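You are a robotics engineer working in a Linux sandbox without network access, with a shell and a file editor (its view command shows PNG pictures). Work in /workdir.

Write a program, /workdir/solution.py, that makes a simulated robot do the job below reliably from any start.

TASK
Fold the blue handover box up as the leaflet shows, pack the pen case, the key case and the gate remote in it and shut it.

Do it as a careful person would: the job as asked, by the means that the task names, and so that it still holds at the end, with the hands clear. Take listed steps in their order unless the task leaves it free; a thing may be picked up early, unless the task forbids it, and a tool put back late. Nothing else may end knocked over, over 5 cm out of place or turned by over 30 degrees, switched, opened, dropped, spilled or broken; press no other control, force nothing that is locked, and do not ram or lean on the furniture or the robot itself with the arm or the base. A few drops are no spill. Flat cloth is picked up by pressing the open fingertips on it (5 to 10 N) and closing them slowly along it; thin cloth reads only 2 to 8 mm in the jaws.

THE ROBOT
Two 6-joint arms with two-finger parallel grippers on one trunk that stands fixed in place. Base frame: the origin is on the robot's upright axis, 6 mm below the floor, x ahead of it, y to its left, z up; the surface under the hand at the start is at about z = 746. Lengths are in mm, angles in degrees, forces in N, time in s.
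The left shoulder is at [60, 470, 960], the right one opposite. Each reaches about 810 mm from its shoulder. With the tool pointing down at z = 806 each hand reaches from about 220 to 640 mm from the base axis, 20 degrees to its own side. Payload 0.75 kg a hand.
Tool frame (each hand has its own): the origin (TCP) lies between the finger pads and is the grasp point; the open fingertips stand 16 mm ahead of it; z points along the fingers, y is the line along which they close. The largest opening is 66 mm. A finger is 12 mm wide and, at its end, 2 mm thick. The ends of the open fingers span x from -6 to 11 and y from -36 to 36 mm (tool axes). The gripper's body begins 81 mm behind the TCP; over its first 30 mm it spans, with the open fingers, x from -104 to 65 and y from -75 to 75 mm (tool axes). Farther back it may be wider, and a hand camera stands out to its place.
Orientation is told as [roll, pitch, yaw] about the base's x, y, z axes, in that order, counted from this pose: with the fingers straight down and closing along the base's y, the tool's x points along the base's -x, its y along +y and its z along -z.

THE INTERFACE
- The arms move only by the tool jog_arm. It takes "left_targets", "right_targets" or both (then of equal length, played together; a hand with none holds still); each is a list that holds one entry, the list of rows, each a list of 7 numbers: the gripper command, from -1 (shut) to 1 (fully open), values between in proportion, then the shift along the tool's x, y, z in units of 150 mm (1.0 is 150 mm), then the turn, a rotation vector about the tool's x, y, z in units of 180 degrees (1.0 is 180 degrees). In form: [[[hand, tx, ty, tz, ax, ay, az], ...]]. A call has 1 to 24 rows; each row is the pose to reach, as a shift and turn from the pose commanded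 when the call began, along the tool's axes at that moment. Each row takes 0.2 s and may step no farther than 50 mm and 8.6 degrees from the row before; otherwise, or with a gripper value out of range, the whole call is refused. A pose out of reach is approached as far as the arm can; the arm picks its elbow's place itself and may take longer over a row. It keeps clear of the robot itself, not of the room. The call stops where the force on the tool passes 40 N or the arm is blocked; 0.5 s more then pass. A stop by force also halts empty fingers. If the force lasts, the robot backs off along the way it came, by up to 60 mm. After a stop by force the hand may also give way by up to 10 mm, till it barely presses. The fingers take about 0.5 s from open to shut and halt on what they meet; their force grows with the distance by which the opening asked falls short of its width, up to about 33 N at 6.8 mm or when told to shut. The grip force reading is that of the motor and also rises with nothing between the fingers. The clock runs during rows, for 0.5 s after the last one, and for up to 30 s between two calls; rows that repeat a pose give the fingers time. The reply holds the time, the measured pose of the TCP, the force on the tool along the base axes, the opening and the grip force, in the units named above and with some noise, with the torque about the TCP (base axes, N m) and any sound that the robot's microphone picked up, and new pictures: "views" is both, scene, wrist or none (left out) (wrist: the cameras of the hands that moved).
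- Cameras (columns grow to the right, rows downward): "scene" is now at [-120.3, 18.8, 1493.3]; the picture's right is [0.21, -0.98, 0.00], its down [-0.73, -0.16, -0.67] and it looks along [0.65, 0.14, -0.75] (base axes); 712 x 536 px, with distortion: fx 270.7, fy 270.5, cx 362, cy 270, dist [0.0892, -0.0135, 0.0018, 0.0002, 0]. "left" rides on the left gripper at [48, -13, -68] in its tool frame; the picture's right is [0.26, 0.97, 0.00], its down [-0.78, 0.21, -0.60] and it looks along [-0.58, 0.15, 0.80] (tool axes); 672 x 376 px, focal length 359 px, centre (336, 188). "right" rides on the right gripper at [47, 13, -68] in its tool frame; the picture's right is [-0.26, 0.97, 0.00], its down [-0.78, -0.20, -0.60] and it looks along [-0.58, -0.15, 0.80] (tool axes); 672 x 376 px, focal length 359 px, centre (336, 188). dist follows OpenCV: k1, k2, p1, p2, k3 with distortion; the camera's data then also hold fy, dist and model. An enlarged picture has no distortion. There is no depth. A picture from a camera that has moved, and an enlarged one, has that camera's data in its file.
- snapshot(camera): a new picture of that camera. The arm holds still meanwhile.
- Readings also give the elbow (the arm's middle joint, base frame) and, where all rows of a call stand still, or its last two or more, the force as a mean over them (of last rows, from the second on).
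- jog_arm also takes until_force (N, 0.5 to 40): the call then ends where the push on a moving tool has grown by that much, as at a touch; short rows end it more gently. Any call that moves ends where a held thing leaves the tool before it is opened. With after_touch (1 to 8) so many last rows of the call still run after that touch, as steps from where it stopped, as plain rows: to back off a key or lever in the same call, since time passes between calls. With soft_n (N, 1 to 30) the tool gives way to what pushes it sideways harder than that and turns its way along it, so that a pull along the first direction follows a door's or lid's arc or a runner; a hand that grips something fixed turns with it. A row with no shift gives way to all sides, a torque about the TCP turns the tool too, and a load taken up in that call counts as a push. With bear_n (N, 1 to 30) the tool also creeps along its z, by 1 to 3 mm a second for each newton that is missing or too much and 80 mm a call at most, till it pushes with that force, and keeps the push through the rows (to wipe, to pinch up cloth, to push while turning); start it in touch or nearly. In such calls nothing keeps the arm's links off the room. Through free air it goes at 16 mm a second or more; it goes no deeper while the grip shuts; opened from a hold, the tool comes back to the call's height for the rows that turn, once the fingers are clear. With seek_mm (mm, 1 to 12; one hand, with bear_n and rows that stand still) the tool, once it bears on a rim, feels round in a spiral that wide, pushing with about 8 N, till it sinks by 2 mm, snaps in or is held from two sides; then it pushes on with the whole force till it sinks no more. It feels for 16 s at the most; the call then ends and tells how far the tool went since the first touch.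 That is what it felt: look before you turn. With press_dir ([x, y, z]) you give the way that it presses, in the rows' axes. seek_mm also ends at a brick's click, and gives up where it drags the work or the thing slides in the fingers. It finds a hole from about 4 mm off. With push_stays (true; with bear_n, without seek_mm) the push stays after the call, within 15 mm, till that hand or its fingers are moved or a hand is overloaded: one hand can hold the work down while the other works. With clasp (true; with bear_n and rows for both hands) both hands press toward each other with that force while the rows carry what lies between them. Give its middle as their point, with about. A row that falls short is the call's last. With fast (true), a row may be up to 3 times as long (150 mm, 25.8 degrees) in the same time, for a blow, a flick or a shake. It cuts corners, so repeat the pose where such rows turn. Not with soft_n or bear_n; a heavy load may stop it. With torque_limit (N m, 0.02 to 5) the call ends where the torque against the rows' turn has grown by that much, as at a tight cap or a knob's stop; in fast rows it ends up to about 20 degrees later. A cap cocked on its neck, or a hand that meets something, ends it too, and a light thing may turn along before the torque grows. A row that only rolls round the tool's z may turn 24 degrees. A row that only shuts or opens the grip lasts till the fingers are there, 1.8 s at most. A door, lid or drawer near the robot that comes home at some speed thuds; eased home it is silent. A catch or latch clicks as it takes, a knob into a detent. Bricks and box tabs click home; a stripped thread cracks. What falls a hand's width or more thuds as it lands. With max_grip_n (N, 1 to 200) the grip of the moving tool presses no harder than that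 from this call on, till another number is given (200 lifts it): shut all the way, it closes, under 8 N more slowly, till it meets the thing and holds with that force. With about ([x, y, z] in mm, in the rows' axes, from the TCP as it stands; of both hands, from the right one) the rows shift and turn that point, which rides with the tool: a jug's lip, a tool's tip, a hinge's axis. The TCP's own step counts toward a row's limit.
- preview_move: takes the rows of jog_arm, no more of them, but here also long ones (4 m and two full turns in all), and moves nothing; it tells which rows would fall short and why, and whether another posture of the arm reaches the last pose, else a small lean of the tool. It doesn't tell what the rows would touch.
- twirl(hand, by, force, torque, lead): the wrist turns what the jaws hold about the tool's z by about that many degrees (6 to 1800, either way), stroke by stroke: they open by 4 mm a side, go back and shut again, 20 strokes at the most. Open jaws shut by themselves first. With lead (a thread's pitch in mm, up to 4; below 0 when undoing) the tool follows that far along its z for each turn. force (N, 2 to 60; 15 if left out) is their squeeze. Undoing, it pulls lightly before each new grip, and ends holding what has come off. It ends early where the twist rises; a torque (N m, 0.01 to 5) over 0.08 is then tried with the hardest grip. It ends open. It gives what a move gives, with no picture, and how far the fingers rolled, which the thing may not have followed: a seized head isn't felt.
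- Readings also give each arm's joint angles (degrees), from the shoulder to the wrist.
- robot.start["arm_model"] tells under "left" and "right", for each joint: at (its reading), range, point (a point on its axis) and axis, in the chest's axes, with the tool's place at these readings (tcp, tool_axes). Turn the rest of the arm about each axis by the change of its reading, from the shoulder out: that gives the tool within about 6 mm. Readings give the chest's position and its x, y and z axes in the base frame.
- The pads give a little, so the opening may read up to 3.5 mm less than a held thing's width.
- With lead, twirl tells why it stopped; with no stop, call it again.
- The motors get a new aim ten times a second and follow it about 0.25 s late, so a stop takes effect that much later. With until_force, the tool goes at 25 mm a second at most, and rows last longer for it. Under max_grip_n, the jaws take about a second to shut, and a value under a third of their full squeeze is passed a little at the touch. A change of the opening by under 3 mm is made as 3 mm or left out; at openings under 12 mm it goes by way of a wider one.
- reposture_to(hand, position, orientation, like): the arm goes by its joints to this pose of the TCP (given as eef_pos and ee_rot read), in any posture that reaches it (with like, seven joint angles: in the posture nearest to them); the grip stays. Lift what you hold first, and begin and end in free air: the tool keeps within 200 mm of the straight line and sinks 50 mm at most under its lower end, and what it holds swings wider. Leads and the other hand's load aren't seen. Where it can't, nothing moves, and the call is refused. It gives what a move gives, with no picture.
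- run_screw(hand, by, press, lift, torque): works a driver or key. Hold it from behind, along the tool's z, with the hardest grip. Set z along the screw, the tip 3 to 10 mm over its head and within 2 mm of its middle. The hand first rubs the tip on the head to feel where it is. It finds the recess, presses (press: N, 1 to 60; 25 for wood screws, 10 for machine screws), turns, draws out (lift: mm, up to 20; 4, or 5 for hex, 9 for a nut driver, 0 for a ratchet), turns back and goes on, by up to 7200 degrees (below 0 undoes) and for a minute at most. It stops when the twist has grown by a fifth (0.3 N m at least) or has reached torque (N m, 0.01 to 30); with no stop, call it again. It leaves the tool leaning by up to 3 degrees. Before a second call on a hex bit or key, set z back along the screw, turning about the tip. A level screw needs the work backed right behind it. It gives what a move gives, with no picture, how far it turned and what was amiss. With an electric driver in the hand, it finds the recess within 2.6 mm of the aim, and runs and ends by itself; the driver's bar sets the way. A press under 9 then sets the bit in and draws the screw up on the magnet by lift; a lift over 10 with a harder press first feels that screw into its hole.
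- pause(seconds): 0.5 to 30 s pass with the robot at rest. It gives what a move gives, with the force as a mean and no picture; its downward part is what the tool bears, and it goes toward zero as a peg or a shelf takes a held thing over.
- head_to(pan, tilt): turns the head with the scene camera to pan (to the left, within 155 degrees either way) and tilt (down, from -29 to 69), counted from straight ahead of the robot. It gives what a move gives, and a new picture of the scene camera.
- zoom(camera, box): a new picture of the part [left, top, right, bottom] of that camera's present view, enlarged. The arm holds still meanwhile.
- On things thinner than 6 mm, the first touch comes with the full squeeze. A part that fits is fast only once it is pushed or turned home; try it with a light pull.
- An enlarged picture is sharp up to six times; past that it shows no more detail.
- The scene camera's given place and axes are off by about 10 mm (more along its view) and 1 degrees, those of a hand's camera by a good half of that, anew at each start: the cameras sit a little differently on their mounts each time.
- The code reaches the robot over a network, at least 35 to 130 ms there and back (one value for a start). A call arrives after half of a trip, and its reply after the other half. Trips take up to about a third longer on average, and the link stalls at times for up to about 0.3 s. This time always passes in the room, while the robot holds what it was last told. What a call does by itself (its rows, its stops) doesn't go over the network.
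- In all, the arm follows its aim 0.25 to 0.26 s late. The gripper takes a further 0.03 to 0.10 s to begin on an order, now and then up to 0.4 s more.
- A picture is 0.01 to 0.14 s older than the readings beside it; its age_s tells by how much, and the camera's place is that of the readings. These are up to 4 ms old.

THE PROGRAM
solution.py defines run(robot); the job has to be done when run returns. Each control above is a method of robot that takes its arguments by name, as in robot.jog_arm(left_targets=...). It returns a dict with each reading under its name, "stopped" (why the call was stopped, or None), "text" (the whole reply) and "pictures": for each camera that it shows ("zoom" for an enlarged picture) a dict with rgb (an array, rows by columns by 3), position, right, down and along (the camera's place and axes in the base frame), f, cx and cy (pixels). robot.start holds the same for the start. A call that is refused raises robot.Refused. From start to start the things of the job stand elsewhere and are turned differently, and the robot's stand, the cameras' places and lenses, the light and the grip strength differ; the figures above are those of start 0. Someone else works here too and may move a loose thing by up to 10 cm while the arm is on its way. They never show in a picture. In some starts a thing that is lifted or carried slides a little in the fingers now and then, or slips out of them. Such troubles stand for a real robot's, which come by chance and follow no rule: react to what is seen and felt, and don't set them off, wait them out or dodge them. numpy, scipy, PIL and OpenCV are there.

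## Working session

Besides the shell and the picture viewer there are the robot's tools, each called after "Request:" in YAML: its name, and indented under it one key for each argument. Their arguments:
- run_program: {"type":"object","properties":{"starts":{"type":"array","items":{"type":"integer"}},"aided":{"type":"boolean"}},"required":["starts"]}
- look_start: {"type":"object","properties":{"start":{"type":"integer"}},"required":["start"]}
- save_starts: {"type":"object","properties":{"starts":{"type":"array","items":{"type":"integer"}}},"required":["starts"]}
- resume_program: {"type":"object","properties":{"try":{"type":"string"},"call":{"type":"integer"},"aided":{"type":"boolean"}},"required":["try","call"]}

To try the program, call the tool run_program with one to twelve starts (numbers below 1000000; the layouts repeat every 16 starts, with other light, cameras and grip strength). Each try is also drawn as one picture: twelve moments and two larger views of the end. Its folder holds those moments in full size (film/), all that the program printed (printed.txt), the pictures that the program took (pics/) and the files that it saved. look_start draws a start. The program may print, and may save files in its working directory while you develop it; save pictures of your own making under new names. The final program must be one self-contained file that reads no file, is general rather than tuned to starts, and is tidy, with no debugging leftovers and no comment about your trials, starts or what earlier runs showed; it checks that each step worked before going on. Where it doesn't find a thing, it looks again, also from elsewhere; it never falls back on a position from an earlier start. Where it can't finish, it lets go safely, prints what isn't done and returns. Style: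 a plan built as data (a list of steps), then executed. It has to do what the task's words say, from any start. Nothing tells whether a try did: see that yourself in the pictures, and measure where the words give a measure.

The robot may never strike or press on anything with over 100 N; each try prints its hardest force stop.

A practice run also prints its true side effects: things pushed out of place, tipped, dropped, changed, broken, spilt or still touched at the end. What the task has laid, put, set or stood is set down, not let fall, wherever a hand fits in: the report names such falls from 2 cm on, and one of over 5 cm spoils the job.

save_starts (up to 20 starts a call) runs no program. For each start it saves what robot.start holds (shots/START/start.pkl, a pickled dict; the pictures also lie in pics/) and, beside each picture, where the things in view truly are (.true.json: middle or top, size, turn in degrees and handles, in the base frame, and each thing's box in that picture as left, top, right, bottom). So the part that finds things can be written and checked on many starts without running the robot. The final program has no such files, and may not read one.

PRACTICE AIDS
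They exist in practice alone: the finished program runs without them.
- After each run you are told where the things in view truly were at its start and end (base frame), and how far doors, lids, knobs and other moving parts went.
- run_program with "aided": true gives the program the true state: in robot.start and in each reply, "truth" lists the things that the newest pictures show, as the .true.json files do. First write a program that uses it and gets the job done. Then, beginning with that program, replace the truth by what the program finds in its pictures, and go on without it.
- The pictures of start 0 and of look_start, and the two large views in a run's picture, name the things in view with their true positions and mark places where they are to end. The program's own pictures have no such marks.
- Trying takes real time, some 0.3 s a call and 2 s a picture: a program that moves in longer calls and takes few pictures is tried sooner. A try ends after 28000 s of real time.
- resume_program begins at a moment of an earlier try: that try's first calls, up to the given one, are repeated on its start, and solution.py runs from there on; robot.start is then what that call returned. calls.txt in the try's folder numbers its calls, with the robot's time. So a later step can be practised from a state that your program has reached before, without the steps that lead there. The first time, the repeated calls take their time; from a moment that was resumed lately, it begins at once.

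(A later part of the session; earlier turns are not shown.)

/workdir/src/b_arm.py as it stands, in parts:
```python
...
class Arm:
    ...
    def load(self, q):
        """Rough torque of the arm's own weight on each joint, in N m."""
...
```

```bash
cd /workdir && cat src/d_vision.py src/e_cell.py
```

```text
# ---------------------------------------------------------------- seeing

def camera_pose(picture):
    return pose(squared(np.stack([picture["right"], picture["down"], picture["along"]], axis=1)), picture["position"])


class View:
    """A picture with the pose of its camera."""

    def __init__(self, picture, T):
        self.picture, self.T = picture, T
        self.rgb = picture["rgb"].astype(np.float32)
        self.light = self.rgb.max(axis=2)
        tint = self.rgb[..., 2] - self.rgb[..., 0]
        card = tint > np.maximum(18, 0.3 * self.light)
        self.blue = np.clip(tint / np.median(np.append(tint[card], 60)), -1, 1.2).astype(np.float32)

    def project(self, points):
        p = self.picture
        local = apply(inverse(self.T), points)
        xy = local[..., :2] / np.maximum(local[..., 2:], 1.0)
        if "dist" in p:
            r2 = np.minimum((xy ** 2).sum(-1, keepdims=True), 3)
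            xy = xy * (1 + p["dist"][0] * r2 + p["dist"][1] * r2 ** 2)
        return xy * (p["f"], p.get("fy", p["f"])) + (p["cx"] - 0.5, p["cy"] - 0.5)

    def sample(self, image, pixels, outside=np.nan):
        pixels = np.clip(pixels, -99, 9999).astype(np.float32)
        return cv2.remap(image, pixels[..., 0], pixels[..., 1], cv2.INTER_LINEAR, borderValue=outside)

    def from_above(self, image, corner, shape, cell):
        """The image laid on the level plane through corner; rows run along y, columns along x."""
        rows, columns = np.indices(shape)
        return self.sample(image, self.project(corner + cell * (columns[..., None] * X + rows[..., None] * Y)), 0)

    def slopes(self, points, normals):
        """Pixels along the image normals for each millimetre that the points move."""
        here = self.project(points)
        return np.stack([((self.project(points + 0.1 * axis) - here) * normals).sum(1) * 10 for axis in (X, Y, Z)], axis=1)


def twist_columns(slopes, points, frame):
    """Change of each edge's place for a shift (mm) and turn (degrees) of the points in this frame."""
    turning = np.radians(np.cross(points - frame[:3, 3], slopes))
    return np.hstack([slopes @ frame[:3, :3], turning @ frame[:3, :3]])


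def robust_step(J, misses, scale, drift, doubt):
    """Gauss-Newton step that discounts outliers and pulls back toward the first guess."""
    step, prior = np.zeros(J.shape[1]), 1 / np.square(doubt)
    for spread in (3, 2, 1.4, 1, 1):
        weights = 1 / (1 + ((misses - J @ step) / (scale * spread)) ** 2) ** 2 / (2 * scale) ** 2
        H = J.T @ (J * weights[:, None])
        step = np.linalg.solve(H + np.diag(prior), J.T @ (weights * misses) - prior * drift)
    return step, H


def finger_edges(view, reach):
    """Outline points of the open fingers, their image normals, and how far off the picture shows them."""
    points, normals = [], []
    for finger in (1, -1):
        corners = (FINGER[:8] + Y * OPEN / 2) * (1, finger, 1)
        pixels = view.project(corners)
        hull = cv2.convexHull(pixels.astype(np.float32), returnPoints=False)[:, 0]
        for a, b in zip(hull, np.roll(hull, -1)):
            if min(a, b) < 4:
                run = pixels[b] - pixels[a]
                count = 1 + int(norm(run) / 4)
                points += [corners[a] + (corners[b] - corners[a]) * (k + 0.5) / count for k in range(count)]
                normals += [unit(vec(run[1], -run[0]))] * count
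    points, normals = np.array(points), np.array(normals)
    offsets = np.arange(-reach - 3, reach + 3.1, 0.5)
    light = view.sample(view.light, view.project(points)[:, None] + normals[:, None] * offsets[:, None], 0)
    root = np.sqrt(np.minimum(light, 100))
    rise = np.where(root[:, :-10] < 7.5, root[:, 10:] - root[:, :-10], 0)
    window = rise.argmax(1)[:, None] + np.arange(10)
    weights = np.maximum(np.take_along_axis(np.diff(light), window, axis=1), 1e-3) ** 2
    misses = (weights * (offsets[window] + 0.25)).sum(1) / weights.sum(1)
    found = rise.max(1) > 2.5
    return points[found], normals[found], misses[found]


def fit_mount(views, mount):
    """True pose of a hand camera in the tool frame, from how the open fingers look."""
    drift = np.zeros(6)
    for reach in (70, 50, 30, 15, 8, 4, 3):
        rows, misses = [], []
        for view in views:
            view.T = inverse(small_pose(drift)) @ mount
            points, normals, miss = finger_edges(view, reach)
            rows.append(twist_columns(view.slopes(points, normals), points, np.eye(4)))
            misses.append(miss)
        drift += robust_step(np.vstack(rows), np.concatenate(misses), reach / 4, drift, vec(6, 6, 6, 0.15, 0.15, 0.15))[0]
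    return inverse(small_pose(drift)) @ mount


def find_blank(view, height):
    """Rough pose of the flat blank on a table of about this height, or None."""
    cell, corner = 5.0, vec(-350, -900, height)
    votes = np.where(view.blue > 0.5, 1.0, np.where(view.blue < -0.15, -1.0, 0.0) * (view.light > 75))
    chart = view.from_above(votes.astype(np.float32), corner, (400, 310), cell)
    best = (0.0, None)
    for yaw in range(0, 360, 3):
        shape = np.full((141, 141), 0, np.float32)
        for outline in OUTLINES:
            cv2.fillPoly(shape, [np.round(outline @ spin(Z * yaw)[:2, :2].T / cell + 70).astype(np.int32)], 1)
        pattern = 2 * shape - cv2.dilate(shape, np.ones((7, 7)))
        _, score, _, (column, row) = cv2.minMaxLoc(cv2.matchTemplate(chart, pattern, cv2.TM_CCORR) / shape.sum())
        if score > best[0]:
            best = score, pose(spin(Z * yaw), corner + cell * vec(column + 70, row + 70, 0))
    return best[1] if best[0] > 0.6 else None


def rim_edges(view, reach):
    """Rim points of the flat blank, their image normals, and how far off the picture shows them."""
    points = EDGE_POINT + Z * CARD / 2
    pixels = view.project(points)
    run = unit(view.project(points + np.cross(Z, EDGE_OUT)) - pixels)
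    normals = np.stack([-run[:, 1], run[:, 0]], axis=1)
    offsets = np.arange(-reach - 6, reach + 6.1, 0.5)
    probes = pixels[:, None] + normals[:, None] * offsets[:, None]
    blue, light = view.sample(view.blue, probes), view.sample(view.light, probes)
    before, after = blue[:, 12:-13] - 0.3, blue[:, 13:-12] - 0.3
    edge = ((before >= 0) & (after < 0) & (blue[:, 6:-19] > 0.55) & (np.minimum(blue[:, 19:-6], blue[:, 25:]) < 0)
            & (np.maximum(light[:, 19:-6], light[:, 25:]) > 70))
    places = np.where(edge, offsets[12:-13] + 0.5 * before / (before - after + 1e-9), np.inf)
    misses = places[np.arange(len(points)), np.abs(places).argmin(1)]
    found = np.isfinite(misses)
    return points[found], normals[found], misses[found]


def fit_camera(view):
    """Refine view.T, a camera's pose in the flat blank's frame. Returns the fit's weight matrix, or None."""
    for reach in (60, 50, 40, 30, 20, 12, 8, 5, 3, 3):
        points, normals, misses = rim_edges(view, reach)
        J = -twist_columns(view.slopes(points, normals), points, view.T)
        step, H = robust_step(J, misses, reach / 5, np.zeros(6), vec(12, 12, 12, 4, 4, 4))
        view.T = view.T @ small_pose(step)
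    if (np.abs(misses) < 0.7).sum() < max(90, 0.75 * len(misses)):
        return None
    return np.linalg.cholesky(np.linalg.inv(np.linalg.inv(H) + np.diag([0.1] * 3 + [0.004] * 3))).T


# ---------------------------------------------------------------- the work place

TABLE_GUESS = 742.0


class Cell:
    """The robot, and what it knows of the things on the table."""

    def __init__(self, robot):
        self.robot = robot
        self.left, self.right = Arm(robot, "left"), Arm(robot, "right")
        self.head = robot.start["pictures"]["scene"]
        self.head_pose = camera_pose(self.head)
        self.table = TABLE_GUESS
        self.box = None

    def overview(self):
        return View(self.robot.snapshot(camera="scene")["pictures"]["scene"], self.head_pose)

    def close_up(self, points):
        """Enlarged picture from the head that holds all these points."""
        pixels = View(self.head, self.head_pose).project(points)
        size = self.head["rgb"].shape[1::-1]
        corners = np.clip([pixels.min(0) - 7, pixels.max(0) + 8], 0, size)
        reply = self.robot.zoom(camera="scene", box=[int(v) for v in corners.ravel()])
        return View(reply["pictures"]["zoom"], self.head_pose)

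    def hand_view(self, arm):
        return View(self.robot.snapshot(camera=arm.side)["pictures"][arm.side], arm.tool @ arm.mount)

    def park(self, arm):
        side = np.sign(arm.shoulder[1])
        arm.swing(pose(TOOL_DOWN, arm.shoulder + vec(250, side * 60, 110)), OPEN, self.table + 240)

    def sight_blank(self):
        """Pose of the flat blank as the head sees it."""
        T = find_blank(self.overview(), self.table + CARD / 2)
        if T is None:
            raise Trouble("the flat blank is not in view")
        view = self.close_up(apply(T, EDGE_POINT))
        view.T = inverse(T) @ self.head_pose
        if fit_camera(view) is None:
            raise Trouble("the blank's outline does not fit")
        return self.head_pose @ inverse(view.T)


def level(T):
    return pose(spin(Z * heading(T[:3, 0])), T[:3, 3])


def leaning(arm, point, lean, yaw):
    """Fingers down, then turned about the upright by yaw and leant away from the arm's shoulder."""
    return spin(np.cross(unit((point - arm.shoulder) * (1, 1, 0)), Z) * lean) @ spin(Z * yaw) @ TOOL_DOWN


def find_the_blank(cell):
    for arm in (cell.left, cell.right):
        arm.reposture(shift(Z * 15) @ arm.command)
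        cell.park(arm)
    for pan, tilt in ((8, 48), (30, 48), (-15, 48)):
        cell.head = cell.robot.head_to(pan=pan, tilt=tilt)["pictures"]["scene"]
        cell.head_pose = camera_pose(cell.head)
        try:
            T = cell.sight_blank()
        except Trouble:
            continue
        cell.box = Box(level(T))
        cell.head_pose = cell.box.T @ inverse(T) @ cell.head_pose
        cell.table = T[2, 3] - CARD / 2
        return
    raise Trouble("the flat blank was not found")


def survey_poses(cell, arm):
    """Varied tool poses from which the hand camera sees the blank."""
    centre = cell.box.at(0, 40, 0)
    out = unit((centre - arm.shoulder) * (1, 1, 0))
    across = np.cross(Z, out)
    poses = []
    for lean, cant, yaw, distance in ((0, 0, 0, 380), (20, 20, 60, 330), (50, -15, 130, 340), (20, -20, 90, 300),
                                      (-10, 15, 10, 290), (15, -15, -60, 380), (35, 15, -110, 300)):
        for extra in range(0, 60, 5):
            R = spin(-across * (lean + extra * 0.4)) @ spin(out * cant) @ spin(Z * (heading(out) + yaw)) @ TOOL_DOWN
            sight = R @ unit(arm.mount[:3, 2] - 0.15 * arm.mount[:3, 1])
            T = pose(R, centre - out * extra * 2 - sight * (distance + 3 * extra) - R @ arm.mount[:3, 3])
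            T[2, 3] = max(T[2, 3], cell.table + 130, 990 if T[0, 3] < 280 else 0)
            if arm.margin(T) > 8:
                poses.append(T)
                break
    return poses


def calibrate(cell, side):
    """Find the arm's joint offsets and camera mount from pictures of the flat blank."""
    arm = getattr(cell, side)
    shots = []
    for T in survey_poses(cell, arm):
        arm.swing(T, OPEN, cell.table + 100)
        shots.append((arm.joints(), cell.hand_view(arm)))
    cell.park(arm)
    arm.mount = mount = fit_mount([view for _, view in shots], arm.mount)
    for _ in range(2):
        fits = []
        for q, view in shots:
            view.T = inverse(cell.box.T) @ arm.true_pose(q) @ arm.mount
            weight = fit_camera(view)
            if weight is not None:
                fits.append((q, cell.box.T @ view.T, weight))

        def misfit(x):
            arm.offsets, arm.base, arm.mount = x[:6], x[6:9], about(TIP, x[9:], 1) @ mount
            return np.concatenate([x / np.repeat((2.5, 15, 0.2), (6, 3, 3))] + [
                weight @ pose_vector(inverse(T) @ arm.true_pose(q) @ arm.mount) for q, T, weight in fits])

        misses = misfit(least_squares(misfit, np.zeros(12), loss="soft_l1").x)[12:]
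    pickle.dump((fits,mount),open(f'cal_{side}.pkl','wb'))  #DEV
    print('calib', side, len(shots), len(fits), arm.offsets, arm.base, np.abs(misses).reshape(-1, 6).max(1))  #DEV
    if len(fits) < 4 or np.median(np.abs(misses)) > 2:
        raise Trouble(f"the {side} hand's pictures of the blank do not agree")
```

```bash
cd /workdir && cat dev/dbg.py; for f in dev/exp_lift.py dev/exp_anchor.py dev/exp_couple.py dev/exp_roll.py dev/mk.sh dev/show.sh dev/ed.sh dev/off.py; do echo "#### $f"; cat $f; done
```

```text
import sys,pickle,time,glob
np.set_printoptions(suppress=True,linewidth=220,precision=1)
TN={'left side':('side',-1),'right side':('side',1),'left front ear':('front ear',-1),'right front ear':('front ear',1),'left back ear':('back ear',-1),'right back ear':('back ear',1),'front wall':'front','wall top':'top','inner wall':'inner','back wall':'back','lid':'lid','lid flap':'flap','left lid wing':('wing',-1),'right lid wing':('wing',1)}
SH={('side',-1):'L',('side',1):'R',('front ear',-1):'LF',('front ear',1):'RF',('back ear',-1):'LB',('back ear',1):'RB','front':'F','top':'T','inner':'I','back':'B','lid':'lid','flap':'flap',('wing',-1):'LW',('wing',1):'RW'}
VERBOSE=0
class Spy:
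    """Development wrapper: logs extra reply text, keeps the newest truth."""
    def __init__(s,robot):
        s._r=robot;s.start=robot.start;s.Refused=robot.Refused;s.n=0;s.folds={};s.seen={};s.box=None;s.clock=0;s.things={};s._truth(robot.start)
        sys.stdout=open('log.txt','w',buffering=1)
    def _truth(s,r):
        if r.get('truth'):
            s.seen={TN[t['name'][18:]]:t['now'] for t in r['truth'] if t['name'][18:] in TN};s.folds.update(s.seen)
            s.things.update({t['name']:t for t in r['truth']});s.box=s.things.get('blue handover box')
    def __getattr__(s,k):
        def f(**kw):
            r=getattr(s._r,k)(**kw);s.n+=1;s._truth(r);s.clock=r.get('clock',s.clock)
            if k in('jog_arm','reposture_to','pause'):
                for l in r['text'].split('\n'):
                    if not l.startswith(('left_','right_','chest','head','clock','left joints','right joints','stops so far')):print('  TXT',s.n,l[:260])
            return r
        return f
    def tr(s,all=False):
        if not s.box:return ''
        old=s.__dict__.setdefault('old',{});ks=[k for k in SH if k in s.folds and (all or abs(s.folds[k]-old.get(k,0))>.9)];old.update({k:s.folds[k] for k in ks})
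        return f"box{[int(v) for v in s.box['centre']]},{s.box['yaw']:.0f},t{s.box['tilt']} "+' '.join(f"{SH[k]}{'=' if k in s.seen else '~'}{s.folds[k]:.1f}" for k in ks)
def note(cell,tag,arm=None,finger=0,pic=None):
    r=cell.robot;arm=arm or cell.left;B=inverse(cell.box.T)
    if pic and 'w' in pic: draw(cell,cell.hand_view(arm),tag)
    if pic and 's' in pic: draw(cell,cell.close_up(apply(cell.box.T,[(x,y,z) for x in(-130,130) for y in ((-140,140) if 'l' not in pic else (-100,300)) for z in (0,70 if 'h' not in pic else 200)])),tag)
    if pic and 'o' in pic:
        o=cell.left if arm is cell.right else cell.right;v=View(r.start['pictures'].get(o.side) or dict(rgb=np.zeros((2,2,3)),f=359,cx=336,cy=188),o.tool@o.mount);c=v.project(arm.tip(-finger));k=70
        draw(cell,View(r.zoom(camera=o.side,box=[int(v) for v in np.clip([c[0]-k,c[1]-k*.6,c[0]+k,c[1]+k*.6],0,[672,376]*2)])['pictures']['zoom'],v.T),tag)
    print(f'[{r.n} {r.clock:.0f}s] {tag}','tip',apply(B,arm.tip(finger)),'F',B[:3,:3]@arm.force,'w',arm.opening,arm.reply[arm.side+'_finger_force'],r.tr())
def save(cell,tag):
    r=cell.robot;cell.robot=cell.left.robot=cell.right.robot=None
    d={k:v for k,v in cell.__dict__.items() if k not in('left','right','box')}
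    pickle.dump((d,cell.left.__dict__,cell.right.__dict__,cell.box.__dict__,r.n,r.folds),open(f'state_{tag}.pkl','wb'));cell.robot=cell.left.robot=cell.right.robot=r
    print(f'SAVED {tag} at call {r.n}')
def load(robot,path):
    d,l,r,b,n,f=pickle.load(open('/workdir/runs/'+path,'rb'));cell=Cell.__new__(Cell);cell.__dict__.update(d)
    cell.left=Arm.__new__(Arm);cell.right=Arm.__new__(Arm);cell.box=Box.__new__(Box)
    cell.left.__dict__.update(l);cell.right.__dict__.update(r);cell.box.__dict__.update(b)
    cell.robot=cell.left.robot=cell.right.robot=robot;robot.n=n;robot.folds={**f,**robot.folds}
    for m in(cell.left,cell.right):
        if not hasattr(m,'lead'):m.lag=LAG_GUESS.copy();m.lag_cov=np.array([np.diag(d**2) for d in LAG_DOUBT]);m.trim,m.wrench=np.zeros((2,6));m.lead=m.angles(m.command)-m.aim
        if not hasattr(m,'astray'):m.astray=True;m.lag=LAG_GUESS.copy();m.lag_cov=np.array([np.diag(d**2) for d in LAG_DOUBT])
    return cell
def resight(cell):
    v=cell.close_up(apply(cell.box.T,EDGE_POINT));v.T=inverse(cell.box.T)@cell.head_pose
    if fit_camera(v) is None: print('resight failed');return
    T=cell.head_pose@inverse(v.T);ray=T[:3,3]-cell.head_pose[:3,3];T[:3,3]+=ray*(cell.box.T[2,3]-T[2,3])/ray[2];cell.box.T=level(T)
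def bye(cell):
    for a in(cell.left,cell.right):
        if a.target[2,3]<cell.table+250: a.move(shift(Z*60)@a.target,pace=20);cell.park(a)
    cell.robot.head_to(pan=120,tilt=0)

def draw(cell,view,tag,box=None):
    import os;os.makedirs('my',exist_ok=True);r=cell.robot;box=box or cell.box
    name=f"my/{r.n:03d}_{tag.replace(' ','_')}";pickle.dump((view.picture,view.T,box.T,box.folds,r.folds,r.box,[(a.tool,a.opening,a.joints()) for a in(cell.left,cell.right)]),open(name+'.pkl','wb'))
    im=np.ascontiguousarray(view.picture['rgb'][...,::-1])
    for T,o in zip(box.frames().values(),OUTLINES):
        for a,b in zip(o,np.roll(o,-1,0)):
            n=int(norm(b-a)/5)+2
            for p in view.project(apply(T,np.c_[np.linspace(a,b,n),np.full(n,1.5)])):
                if np.abs(p).max()<2000:cv2.circle(im,(int(p[0]*8),int(p[1]*8)),4,(0,255,255),-1,cv2.LINE_AA,3)
    cv2.imwrite(name+'.png',im)
def servo_log(a,options):
    with open('servo.pkl','ab') as f:
        q=a.joints();P,A,T=a.links(q);F=a.force;M=np.array(a.reply[a.side+'_torque'])
        pickle.dump(dict(n=a.robot.n,side=a.side,cmd=a.angles(a.command),q=q,aim=a.aim,way=a.way,load=a.load(q),tau=np.cross(A,T[:3,3]-P)@F/1000+A@M,F=F,M=M,opt=options,stopped=a.reply['stopped']),f)
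def experiment(f):
    def run(robot):
        robot=Spy(robot)
        try: f(robot)
        except Exception:
            import traceback;print(traceback.format_exc()[-700:])
        robot.head_to(pan=120,tilt=0)
    return run
def true_box(things,folds):
    """Box from truth (pivots and centre), in the true base frame."""
    b=things['blue handover box'];P=[(None,vec(0,0,0),b['centre'])]
    for t in things.values():
        k=TN.get(t['name'][18:])
        if k in('front','back','top','inner','lid','flap') or k and k[0]=='side':P.append((PANELS[k][0],vec(*PANELS[k][1],0),t['pivot']))
        if k:P.append((k,vec(*(OUTLINES[NAMES.index(k)].min(0)+OUTLINES[NAMES.index(k)].max(0))/2,0),t['centre']))
    mk=lambda x:Box(pose(spin(Z*x[3]),x[:3])).folded(folds)
    def f(x):
        F=mk(x).frames();return np.concatenate([apply(F[k or 'floor'],p)-q for k,p,q in P]+[[x[3]-b['yaw']]])
    return mk(least_squares(f,[*b['centre'],b['yaw']],loss='soft_l1',f_scale=.5).x)
def sync(cell,show=True):
    r=cell.robot;r.things={};r.snapshot(camera='scene');tb=true_box(r.things,r.folds)
    if not hasattr(cell,'W'):cell.W=cell.box.T@inverse(tb.T)
    T=cell.W@tb.T;T[2,3]=cell.box.T[2,3];cell.box=Box(T,tb.folds)
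    if show:print(f'[{r.n}] sync',r.tr())
def seeo(cell,arm,tag,finger=0):
    draw(cell,cell.hand_view(cell.left if arm is cell.right else cell.right),tag);note(cell,tag,arm,finger)
#### dev/exp_lift.py
def pick(arm,frame,K,pitches,inners=(1,-1)):
  S=[Stance(frame,p,i) for p in pitches for i in inners]
  M=[min(arm.margin(s.pose(*k[:4])) for k in K) for s in S];print(np.array(M))
  return S[int(np.argmax(np.minimum(M,12)))]
def outer(xo,zo,r,w):return (xo+w*cos(r),zo-w*sin(r),r,w,0)
@experiment
def run(robot):
  cell=load(robot,'042_start0/state_ears.pkl');a,b=cell.left,cell.right;sync(cell)
  name=('side',-1);S=cell.box.folds[name]
  def on(h,w):return (-h*cos(S)+w/2*sin(S),h*sin(S)+w/2*cos(S),S-90,w,0)
  st=pick(a,crease_frame(cell.box,name,-10),[on(75,36),on(22,36)],(-20,))
  a.swing(st.pose(*on(70,36)[:4]),36,cell.table+100);a.settle(2)
  a.follow(st.path(on(70,36),on(22,36)));a.jaws(0,4,max_grip_n=200);note(cell,'grip',a)
  hold=inverse(cell.box.T)@a.target;goal=pose(spin(Z*-4),(420,170,cell.box.T[2,3]))
  a.move(shift(Z*2)@goal@hold,pace=10);a.settle(2);sync(cell);note(cell,'carried',a);save(cell,'k')
  low=a.target
  def arc(F,r=85):return outer(-r*cos(F),max(6,r*sin(F)),-45,66)
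  K=[outer(-122,6,-45,66),arc(0,92),arc(12,88),arc(30),arc(50),arc(70)]
  sb=pick(b,crease_frame(cell.box,'front',-55),K,(0,10,-10,20))
  b.swing(sb.pose(*K[0][:4]),66,cell.table+100);b.settle(2)
  a.move(shift(Z*30)@low,pace=5);note(cell,'lifted',a,0,'s')
  b.follow(sb.path(*K[:2]));note(cell,'under',b,-sb.inner,'s')
  b.follow(sb.path(*K[1:3]))
  a.follow([Goal(low,0,-Z*8)],pace=4);note(cell,'lowered',a,0,'s')
  for k in(2,3,4):
    b.follow(sb.path(*K[k:k+2]));note(cell,f'arc{k}',b,-sb.inner)
  b.reply=robot.pause(seconds=7);note(cell,'held',a,0,'s')
  b.follow(sb.path(arc(70),arc(45),outer(-75,40,-45,66),outer(-120,45,-45,66),outer(-170,80,-45,66)));cell.park(b)
  a.follow([Goal(low,0)]*2);a.jaws(30,3);a.move(a.target@shift(-Z*60));sync(cell);note(cell,'free',a,0,'s');save(cell,'l')
#### dev/exp_anchor.py
def pick(arm,frame,K,pitches,inners=(1,-1)):
  S=[Stance(frame,p,i) for p in pitches for i in inners]
  M=[min(arm.margin(s.pose(*k[:4])) for k in K) for s in S];print(np.array(M))
  return S[int(np.argmax(np.minimum(M,10)))]
def outer(xo,zo,r,w):return (xo+w*cos(r),zo-w*sin(r),r,w,0)
@experiment
def run(robot):
  cell=load(robot,'050_start0/state_l.pkl');a,b=cell.left,cell.right;robot.tr()
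  spot=cell.box.at(10,35,1.5);move=vec(410,80,0)-cell.box.T[:3,3]*(1,1,0)
  R=cell.box.T[:3,:3]@spin(X*-30)@spin(Z*0)@TOOL_DOWN
  print(a.margin(tool_at(spot,R)),a.margin(tool_at(spot+move,R)))
  a.swing(tool_at(spot+Z*8,R),0,cell.table+100);a.settle(2)
  T=tool_at(spot,R)
  a.follow([Goal(T,0),Goal(T,0,-Z*10)],pace=2)
  a.follow([Goal(shift(move)@T,0,-Z*10+2*unit(move))],pace=10);a.settle(3)
  a.follow([Goal(a.target,0,-Z*26-5*cell.box.T[:3,1])]*4);sync(cell);note(cell,'anchor',a);save(cell,'g')
  arm=b
  def key(B,r,rho=40):
    P=vec(5,52)+rho*vec(cos(B),-sin(B))+1.5*vec(sin(B),cos(B));return (*P,r,(P[0]+1.5)/cos(r),0)
  K=[(-100,42,-35,6,0),(-60,48,-35,10,0),(-30,66,-35,30,0),(-1,76,-35,42,0),(17,72,-35,45,0),(32,58,-35,45,0),key(10,-24),key(35,-15),key(55,-8),key(75,-3),key(88,0)]
  FF=[(2,-2),(4,-1),(5,0),(9,5),(3,12),(0,14),(0,14),(0,10),(0,6),(0,4)]
  st=pick(b,crease_frame(cell.box,'front',0),K,(0,-10,-20,-30))
  arm.swing(st.pose(*K[0][:4]),K[0][3],cell.table+100);arm.settle(1.5)
  for i,(k0,k1) in enumerate(zip(K,K[1:])):
    G=[Goal(g.T,g.opening,st.frame[:3,0]*FF[i][0]-Z*FF[i][1],st.inner) for g in st.path(k0,k1)]
    arm.follow(G);note(cell,f'k{np.round(k1[:4])}',arm,st.inner,'s' if i in(2,4,9) else None)
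    if i==2:save(cell,'h')
  arm.jaws(0,4);note(cell,'clamp',arm,1);save(cell,'f')
  arm.reply=robot.pause(seconds=5)
  arm.jaws(25,4);note(cell,'open',arm,1);print(robot.tr(1))
#### dev/exp_couple.py
def pick(arm,frame,K,pitches,inners=(1,-1)):
  S=[Stance(frame,p,i) for p in pitches for i in inners]
  M=[min(arm.margin(s.pose(*k[:4])) for k in K) for s in S];print(np.array(M))
  return S[int(np.argmax(np.minimum(M,10)))]
@experiment
def run(robot):
  cell=load(robot,'051_start0/state_g.pkl');a,b=cell.left,cell.right;robot.tr()
  arm=b
  def key(B,r,rho=40):
    P=vec(4,53)+rho*vec(cos(B),-sin(B))+1.5*vec(sin(B),cos(B));return (*P,r,(P[0]+2.5)/cos(r),0)
  K0=[(-88,78,-45,45,0),(-62,50,-45,35,0),(-52,33,-45,18,0),(-57,14,-20,8,0),(-60,4,-12,5,0),(-52,26,-28,20,0),(-40,22,-35,14,0),(-40,18,-35,0,0),(-44,6,-18,0,0),(-45,1,-5,0,0)]
  K=[(-88,50,-35,10,0),(-35,67,-35,25,0),(0,67,-35,48,0),(21,68,-35,50,0),(37,67,-35,50,0),(42,52,-26,50,0),key(20,-20),key(35,-15),key(55,-8),key(75,-3),key(88,0)]
  FF=[(3,0),(4,1),(4,3),(4,4),(2,14),(0,18),(0,14),(0,10),(0,6),(0,4)]
  st=pick(b,crease_frame(cell.box,'front',-20),K0+K,(0,-10,-20,-30,-40))
  arm.swing(st.pose(*K0[0][:4]),K0[0][3],cell.table+100);arm.settle(1.5)
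  for i,(k0,k1) in enumerate(zip(K0,K0[1:])):
    arm.follow(st.path(k0,k1),max_grip_n=14 if i<4 else 200)
    if i in(3,7):arm.reply=robot.pause(seconds=6)
    note(cell,f'k{np.round(k1[:4])}',arm,st.inner)
  arm.follow(st.path(K0[-1],(-42,20,-25,22,0),(-60,80,-30,36,0),(-95,85,-35,10,0),K[0]),max_grip_n=200);note(cell,'off',arm,st.inner,'s');save(cell,'h')
  for i,(k0,k1) in enumerate(zip(K,K[1:])):
    G=[Goal(g.T,g.opening,st.frame[:3,0]*FF[i][0]-Z*FF[i][1],st.inner) for g in st.path(k0,k1)]
    ok=arm.follow(G);note(cell,f'k{np.round(k1[:4])}',arm,st.inner,'s' if i in(3,) else None)
    if not ok:return
  arm.jaws(0,4);note(cell,'clamp',arm,1);save(cell,'f')
  arm.reply=robot.pause(seconds=5)
  arm.jaws(25,4);note(cell,'open',arm,1);print(robot.tr(1))
#### dev/exp_roll.py
@experiment
def run(robot):
  cell=load(robot,'053_start0/state_h.pkl');a,b=cell.left,cell.right;robot.tr()
  a.reply=robot.start;a.recover();sync(cell)
  a.follow([Goal(a.target,0,-Z*26-4*cell.box.T[:3,1])]*4);note(cell,'anchor',a)
  arm=b
  def key(B,r,rho=40):
    P=vec(4,53)+rho*vec(cos(B),-sin(B))+1.5*vec(sin(B),cos(B));return (*P,r,(P[0]+2.5)/cos(r),0)
  K=[(-90,46,-35,10,0),(-66,46,-35,20,0),(-50,56,-35,40,0),(-32,62,-38,55,0),(-6,63,-42,62,0),(13,63,-42,62,0),(13,63,-42,45,0),(37,68,-42,55,0),(42,52,-28,51,0),key(20,-20),key(35,-15),key(55,-8),key(75,-3),key(88,0)]
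  FF=[(0,0),(3,0),(3,2),(4,3),(4,4),(4,3),(5,1),(2,12),(0,18),(0,14),(0,10),(0,6),(0,4)]
  S=[Stance(crease_frame(cell.box,'front',-20),p,i,(p-p0)/45) for p in(-15,-25,-35) for p0 in(10,0) for i in(1,-1)]
  M=[min(arm.margin(g.T) for g in s.path(*K)[::3]) for s in S];print(np.array(M));st=S[int(np.argmax(np.minimum(M,8)))]
  arm.swing(st.pose(*K[0][:4]),K[0][3],cell.table+100);arm.settle(1.5)
  for i,(k0,k1) in enumerate(zip(K,K[1:])):
    G=[Goal(g.T,g.opening,st.frame[:3,0]*FF[i][0]-Z*FF[i][1],st.inner) for g in st.path(k0,k1)]
    ok=arm.follow(G);note(cell,f'k{np.round(k1[:4])}',arm,st.inner)
    if not ok:return
  arm.jaws(0,4);note(cell,'clamp',arm,1);save(cell,'f')
  arm.reply=robot.pause(seconds=5)
  arm.jaws(25,4);note(cell,'open',arm,1);print(robot.tr(1));save(cell,'o')
#### dev/mk.sh
#!/bin/bash
# dev/mk.sh < experiment  : solution.py = src + dbg + experiment
cd /workdir; cat > dev/exp.py; cat src/*.py dev/dbg.py dev/exp.py > solution.py; python3 -m py_compile solution.py
#### dev/show.sh
#!/bin/bash
# dev/show.sh [cols width sedrange] : log + montage of last run's pictures -> pics/m.png
cd /workdir; D=${D:-$(ls -d runs/* | tail -1)}; echo $D; cut -c1-230 $D/log.txt | tail -${N:-60}
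[ -n "$1" ] && [ -d $D/my ] && python3 dev/mont.py pics/m.png $1 $2 $(ls $D/my/*.png | tail -$3)
true
#### dev/ed.sh
#!/bin/bash
cd /workdir; cat > /tmp/ed.py; python3 -c "exec(open('dev/sub.py').read());exec(open('/tmp/ed.py').read())"
#### dev/off.py
# offline helpers: exec(open('/workdir/dev/off.py').read())
import glob,pickle,json,types,sys,time
exec(''.join(open(f).read() for f in sorted(glob.glob('/workdir/src/*.py')))+open('/workdir/dev/dbg.py').read())
def fake(n):
    r=types.SimpleNamespace(start=pickle.load(open(f'/workdir/shots/{n}/start.pkl','rb')),n=0,folds={});return r
def truth(n):
    d={}
    for f in glob.glob(f'/workdir/shots/{n}/pics/*.true.json'):
        j=json.load(open(f))
        for t in (j if isinstance(j,list) else j['things']):d[t['name']]=t
    return d
```

```bash
cd /workdir && cat runs/057_start0/log.txt | cut -c1-200; cat runs/058_start0/log.txt | cut -c1-220; ls runs/058_start0 runs/058_start0/my runs/057_start0/my; ls pics | head -50
```

```text
[352] sync box[416, 101, 748],-4,t0 
[353 882s] anchor tip [10.7 22.9  2.6] F [ 5.5 -1.5 24.3] w 0.0 25.3 box[415, 101, 748],-4,t0 
[  9.1 -10.9   9.2 -11.4  11.7 -11.4   8.8 -11.4  12.5 -11.6   5.6 -10.8]
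[358 895s] k[-66  46 -35  20] tip [ -23.4 -146.5   45.9] F [-4.  -3.6  1.4] w 19.8 0.1 box[415, 101, 748],-4,t0 
[359 898s] k[-50  56 -35  40] tip [ -27.3 -125.5   59. ] F [-2.7 -4.6  2.2] w 40.3 0.1 box[415, 101, 748],-4,t0 F=25.7 T=40.7 I=33.1
[360 900s] k[-32  62 -38  55] tip [ -29.2 -109.6   62.5] F [-3.  -4.5  2. ] w 54.8 0.1 box[415, 101, 748],-4,t0 F=32.3 T=49.1 I=38.9
[361 902s] k[ -6  63 -42  62] tip [-29.7 -83.   63.5] F [-3.3 -6.3  2.2] w 61.7 0.1 box[415, 101, 748],-4,t0 F=43.6 T=59.3 I=45.9
[362 904s] k[ 13  63 -42  62] tip [-29.6 -65.4  62.9] F [-4.1 -6.2  3.7] w 61.7 0.0 box[415, 101, 748],-4,t0 LF=92.8 RF=98.4 F=56.2 I=47.0
[363 906s] k[ 13  63 -42  45] tip [-29.1 -65.7  62.1] F [-4.1 -9.   3.2] w 45.5 2.5 box[415, 101, 748],-4,t0 LF=93.9 RF=99.6 F=57.9
[364 909s] k[ 37  68 -42  55] tip [-28.1 -38.7  73. ] F [-4.4 -9.7  4.1] w 56.1 0.7 box[415, 101, 748],-4,t0 LF=96.5 F=89.3 T=36.8 I=33.3
[365 911s] k[ 42  52 -28  51] tip [-28.2 -35.9  53.7] F [-1.3 -1.1 10.5] w 52.1 3.5 box[415, 101, 748],-4,t0 L=81.3 R=81.6 LF=99.3 RF=103.3 F=91.5 T=35.5 I=59.3
[366 913s] k[ 42.  41. -20.  47.] tip [-27.8 -36.3  47.8] F [-10.3 -13.6  25.5] w 46.5 0.4 box[415, 101, 748],-4,t0 L=82.5 R=83.7 LF=98.3 RF=102.3 T=33.8 I=70.0
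[367 914s] k[ 38.  31. -15.  42.] tip [-24.  -46.4  19. ] F [-4.7 -5.6  4. ] w 43.2 0.8 box[415, 101, 748],-4,t0 L=86.8 R=86.8 LF=89.4 RF=89.4 F=87.9 T=64.5 I=81.5
[368 916s] k[28. 21. -8. 31.] tip [-23.8 -52.1  14.2] F [-4.2 -6.3  3.2] w 31.4 1.3 box[415, 101, 748],-4,t0 T=65.9 I=89.9
  TXT 369 stopped in row 5 (right hand): the held thing left the tool; the commanded pose is now the measured one
[370 919s] k[16. 15. -3. 18.] tip [-23.4 -61.8  11.9] F [0.5 4.  2.3] w 18.5 2.9 box[415, 100, 748],-4,t0 L=87.8 R=87.8 F=89.0 T=68.0 I=99.8
[371 920s] k[ 7. 13.  0.  9.] tip [-20.3 -70.3   9.4] F [-2.7 -5.9  8. ] w 10.6 5.8 box[417, 100, 748],-3,t0 T=69.6 I=108.1
[372 922s] clamp tip [-20.4 -71.9   9. ] F [-2.3 -4.9  6.6] w 8.2 23.0 box[417, 100, 748],-3,t0 F=90.0 T=71.5
SAVED f at call 372
[374 929s] open tip [-20.9 -62.6  10.4] F [-1.1 -2.6  1.5] w 25.4 0.9 box[416, 93, 748],-3,t0 F=88.6 T=61.4 I=99.0
box[416, 93, 748],-3,t0 L=87.9 R=87.9 LF=89.5 RF=89.5 LB=76.8 RB=80.5 F=88.6 T=61.4 I=99.0 B=-0.0 lid=0.0 flap~0.0 LW~0.1 RW~0.4
SAVED o at call 374
[373] sync box[417, 100, 748],-3,t0 
  TXT 377 left hand out of reach, approached as far as the arm can: row 18 (row 18: the arm would meet the other arm; short by 8.0 mm and 0.0 degrees)
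  TXT 378 left hand out of reach, approached as far as the arm can: row 1 (row 1: the arm would meet the other arm; short by 12.0 mm and 1.0 degrees)
  TXT 379 left hand out of reach, approached as far as the arm can: row 1 (row 1: the arm would meet the other arm; short by 12.0 mm and 1.0 degrees)
  TXT 380 left hand out of reach, approached as far as the arm can: row 1 (row 1: the arm would meet the other arm; short by 12.0 mm and 1.0 degrees)
  TXT 381 left hand out of reach, approached as far as the arm can: row 1 (row 1: the arm would meet the other arm; short by 12.0 mm and 1.0 degrees)
[381 934s] above tip [ 64.6 -57.5  85.1] F [2.4 4.  4.6] w 0.0 25.7 box[424, 95, 748],-6,t0 
SAVED j at call 381
  TXT 382 left hand out of reach, approached as far as the arm can: row 2 (row 2: the arm would meet the other arm; short by 4.0 mm and 0.0 degrees)
  TXT 383 left hand out of reach, approached as far as the arm can: row 1 (row 1: the arm would meet the other arm; short by 6.0 mm and 1.0 degrees)
[383 936s] press12 tip [ 64.5 -57.5  85. ] F [1.5 3.9 4.8] w 0.0 26.0 box[424, 95, 748],-6,t0 
  TXT 384 left hand out of reach, approached as far as the arm can: row 1 (row 1: the arm would meet the other arm; short by 10.0 mm and 1.0 degrees)
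[384 936s] press28 tip [ 64.5 -57.5  85. ] F [1.5 4.6 4.1] w 0.0 25.0 box[424, 95, 748],-6,t0 
[385 938s] open tip [-19.6 -72.4   3.2] F [-5.  -7.8  2.9] w 17.2 2.1 box[423, 89, 748],-6,t0 T=64.0 I=106.4
[386 945s] shut tip [-19.8 -76.8   3.2] F [-3.7 -6.4  3.9] w 8.9 7.0 box[424, 92, 748],-6,t0 T=67.3 I=112.6
[387 946s] open tip [-19.6 -72.2   3.2] F [-3.4 -7.6  3. ] w 18.2 1.5 box[423, 88, 748],-6,t0 T=63.1 I=106.1
[388 948s] shut tip [-19.4 -77.3   3.2] F [-0.3  2.  10.1] w 8.2 31.9 box[424, 92, 748],-6,t0 T=65.9 I=114.0
[389 949s] open tip [-19.1 -72.6   3.2] F [-3.7 -7.3  5.7] w 18.2 0.4 box[424, 90, 748],-6,t0 T=64.0 I=107.9
[390 951s] shut tip [-19.1 -77.4   3.2] F [-0.3 -0.   4.2] w 8.2 33.2 box[424, 92, 748],-6,t0 T=70.6 I=109.5
[392 956s] held tip [ 62.4 -57.9  79.1] F [1.5 4.  2. ] w 0.0 26.0 box[424, 92, 748],-6,t0 
SAVED k at call 392
box[424, 92, 748],-6,t0 L=88.4 R=88.4 LF=89.7 RF=89.7 LB=76.5 RB=80.3 F=90.1 T=70.6 I=109.5 B=-0.0 lid=0.0 flap~0.0 LW~0.1 RW~0.4
runs/058_start0:
calls.txt
film
film.png
log.txt
my
pics
printed.txt
servo.pkl
solution.py
state_j.pkl
state_k.pkl

runs/058_start0/my:
392_held.pkl
392_held.png
all_scene.png
blank.png
leaf.png
m.png
maps.png
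maps_s.png
rect.pngls: cannot access 'runs/057_start0/my': No such file or directory
```

```bash
cd /workdir && cat runs/049_start0/log.txt | cut -c1-200; cat runs/048_start0/log.txt | cut -c1-200; python3 - <<'E'
import json,glob
for f in glob.glob('shots/0/pics/*scene*.true.json'):
    j=json.load(open(f))
    for t in (j if isinstance(j,list) else j['things']):
        if 'wall' in t['name'] or t['name']=='blue handover box' or 'lid' in t['name']: print(t)
E
```

```text
[448 1127s] down10 tip [  3.7 -71.3  23.3] F [-1.6 -2.6 13.8] w 8.2 23.8 box[424, 119, 748],-10,t0 T=58.7 I=120.7
[449 1128s] down20 tip [  3.7 -71.1  22.6] F [ 2.2  7.8 24.9] w 8.2 24.3 box[424, 119, 748],-10,t0 
[450 1130s] down28 tip [  3.1 -71.1  18.4] F [ 5.2  3.2 27.9] w 8.6 25.4 box[424, 119, 748],-10,t0 T=60.1 I=119.4
16.888370392819652
[455 1141s] above tip [ 61.1 -73.2  66.6] F [1.3 0.4 2.4] w 0.0 26.1 box[423, 118, 750],-11,t1 B=-1.2
SAVED j at call 455
[457 1144s] press8 tip [ 60.5 -72.6  54.2] F [-1.9  0.2 10.4] w 0.0 26.0 box[423, 118, 750],-11,t1 
[458 1146s] press16 tip [ 60.5 -72.4  54.2] F [ 0.5 -2.1 17.3] w 0.0 25.7 box[423, 118, 750],-11,t1 
[459 1148s] press24 tip [ 60.6 -71.9  54.2] F [-1.4 -2.7 26.9] w 0.0 26.4 box[423, 118, 749],-11,t1 
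[460 1150s] press30 tip [ 60.6 -71.4  54.3] F [ 5.  -7.1 31.7] w 0.0 26.4 box[423, 118, 749],-11,t0 
[462 1155s] held tip [ 60.7 -71.4  54.2] F [ 3.  -6.  32.1] w 0.0 26.1 box[423, 118, 749],-11,t0 T=61.2 I=118.4
[466 1167s] open tip [ -0.7 -92.4  12.4] F [1.7 2.9 0.9] w 25.4 0.8 box[422, 107, 748],-12,t0 F=89.3 T=43.5 I=115.1 B=-0.0
ile "solution.py", line 1035, in run
    b.move(shift(Z*60)@b.target);cell.park(b);note(cell,'out',b,1,'s');print(robot.tr(1));save(cell,'i')
                                 ~~~~~~~~~^^^
  File "solution.py", line 696, in park
    arm.swing(pose(TOOL_DOWN, arm.shoulder + vec(250, side * 60, 110)), OPEN, self.table + 240)
    ~~~~~~~~~^^^^^^^^^^^^^^^^^^^^^^^^^^^^^^^^^^^^^^^^^^^^^^^^^^^^^^^^^^^^^^^^^^^^^^^^^^^^^^^^^^
  File "solution.py", line 361, in swing
    steps = self.steps_along([Goal(start, self.grip)], 25, 6)
  File "solution.py", line 284, in steps_along
    raise Trouble(f"the {self.side} arm cannot reach its next pose")
<run_path>.Trouble: the right arm cannot reach its next pose

[441 1116s] k[ 42.  65. -30.  50.] -30 tip [  6.2 -38.6  70.4] F [-2.2 -8.6  2.1] w 51.2 1.0 box[424, 119, 752],-10,t3 LF=88.3 F=85.0 I=82.3 B=2.8
[442 1118s] k[ 42.  47. -22.  47.] -23 tip [  6.1 -38.   56.3] F [-0.5 -3.1 14.3] w 48.5 7.6 box[424, 119, 748],-10,t0 L=79.9 R=79.9 LF=93.1 F=87.6 T=7.5 I=92.5 B=0.0
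[443 1120s] k[ 36.  33. -15.  39.] -16 tip [  5.5 -48.7  33.5] F [-0.7 -2.7 10.6] w 38.0 2.6 box[424, 119, 748],-10,t0 L=84.0 R=84.0 LF=89.5 F=89.4 T=21.4 I=113.7
[444 1121s] k[26. 22. -8. 28.] -9 tip [  5.1 -52.5  29.3] F [-0.   0.6  9.4] w 29.0 4.0 box[424, 119, 748],-10,t0 L=85.1 R=85.1 T=28.0 I=116.2
[445 1123s] k[13. 16. -3. 15.] -4 tip [  4.  -62.1  25.4] F [-1.6 -3.9  3.9] w 17.8 15.8 box[424, 119, 748],-10,t0 L=86.5 R=86.5 T=38.7 I=122.5
[446 1124s] k[ 6. 14.  0.  8.] -1 tip [  3.9 -68.5  24. ] F [ -4.1 -10.3   1.5] w 10.9 16.6 box[424, 119, 748],-10,t0 F=90.5 T=49.9 I=123.7
[447 1126s] clamp tip [  3.9 -71.2  23.6] F [-3.  -8.9  2.3] w 8.2 24.5 box[424, 119, 748],-10,t0 L=87.6 R=87.6 T=57.1 I=122.0
SAVED f at call 447
[448 1134s] clamp tip [  3.9 -71.2  23.5] F [-3.1 -9.5  1.9] w 8.2 24.1 box[424, 119, 748],-10,t0 T=58.6 I=120.8
[449 1136s] open tip [  4.4 -88.   23.4] F [-2.9 -8.4  1.8] w 25.4 0.5 box[424, 119, 748],-10,t0 T=46.4 I=118.6
[452 1143s] out tip [  12.7 -138.9   86.3] F [ 2.   6.6 -2.1] w 40.3 0.0 box[418, 115, 748],-12,t0 L=85.1 R=85.1 LF=84.2 F=55.1 T=29.2 I=85.2
[455 1152s] out tip [  -6.6 -614.8  298.3] F [ 4.3 -0.6  2.1] w 64.0 0.0 box[418, 115, 748],-12,t0 
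[456 1152s] l tip [  -1.  -646.3  298.4] F [ 4.3 -0.6  2.1] w 64.0 0.0 box[418, 115, 748],-12,t0 
box[418, 115, 748],-12,t0 L=85.0 R=85.0 LF=84.1 RF~98.7 LB=76.2 RB=80.1 F=54.8 T~29.2 I=85.2 B=-0.0 lid=0.0 flap~0.0 LW=0.1 RW=0.3
SAVED i at call 456
{'name': 'blue handover box', 'centre': [463.0, 194.0, 748.0], 'size': [188.0, 158.0, 3.0], 'yaw': -6.0, 'tilt': 0, 'foot_top_z': [746.0, 749.0], 'box': [319, 259, 381, 311]}
{'name': 'blue handover box front wall', 'centre': [452.0, 90.0, 748.0], 'moves': 'turns', 'axis': [-0.99, 0.11, 0.0], 'pivot': [455.0, 116.0, 748.0], 'now': -0.0, 'shut_open': [90.0, 0.0], 'box': [365, 268, 395, 316]}
{'name': 'blue handover box wall top', 'centre': [449.0, 61.0, 748.0], 'moves': 'turns', 'axis': [-0.99, 0.11, 0.0], 'pivot': [449.0, 65.0, 748.0], 'now': -0.0, 'shut_open': [90.0, 0.0], 'box': [380, 273, 396, 315]}
{'name': 'blue handover box inner wall', 'centre': [446.0, 33.0, 748.0], 'handles': [[444.0, 16.0, 748.0]], 'moves': 'turns', 'axis': [-0.99, 0.11, 0.0], 'pivot': [449.0, 58.0, 748.0], 'now': -0.0, 'shut_open': [90.0, 0.0], 'box': [382, 273, 410, 318]}
{'name': 'blue handover box back wall', 'centre': [475.0, 298.0, 748.0], 'moves': 'turns', 'axis': [0.99, -0.11, 0.0], 'pivot': [472.0, 273.0, 748.0], 'now': -0.0, 'shut_open': [90.0, 0.0], 'box': [306, 256, 341, 297]}
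{'name': 'blue handover box left lid wing', 'centre': [377.0, 412.0, 748.0], 'handles': [[363.0, 426.0, 748.0]], 'moves': 'turns', 'axis': [0.11, 0.99, 0.0], 'pivot': [397.0, 407.0, 748.0], 'now': 0.0, 'shut_open': [90.0, 0.0], 'box': [267, 282, 305, 299]}
```

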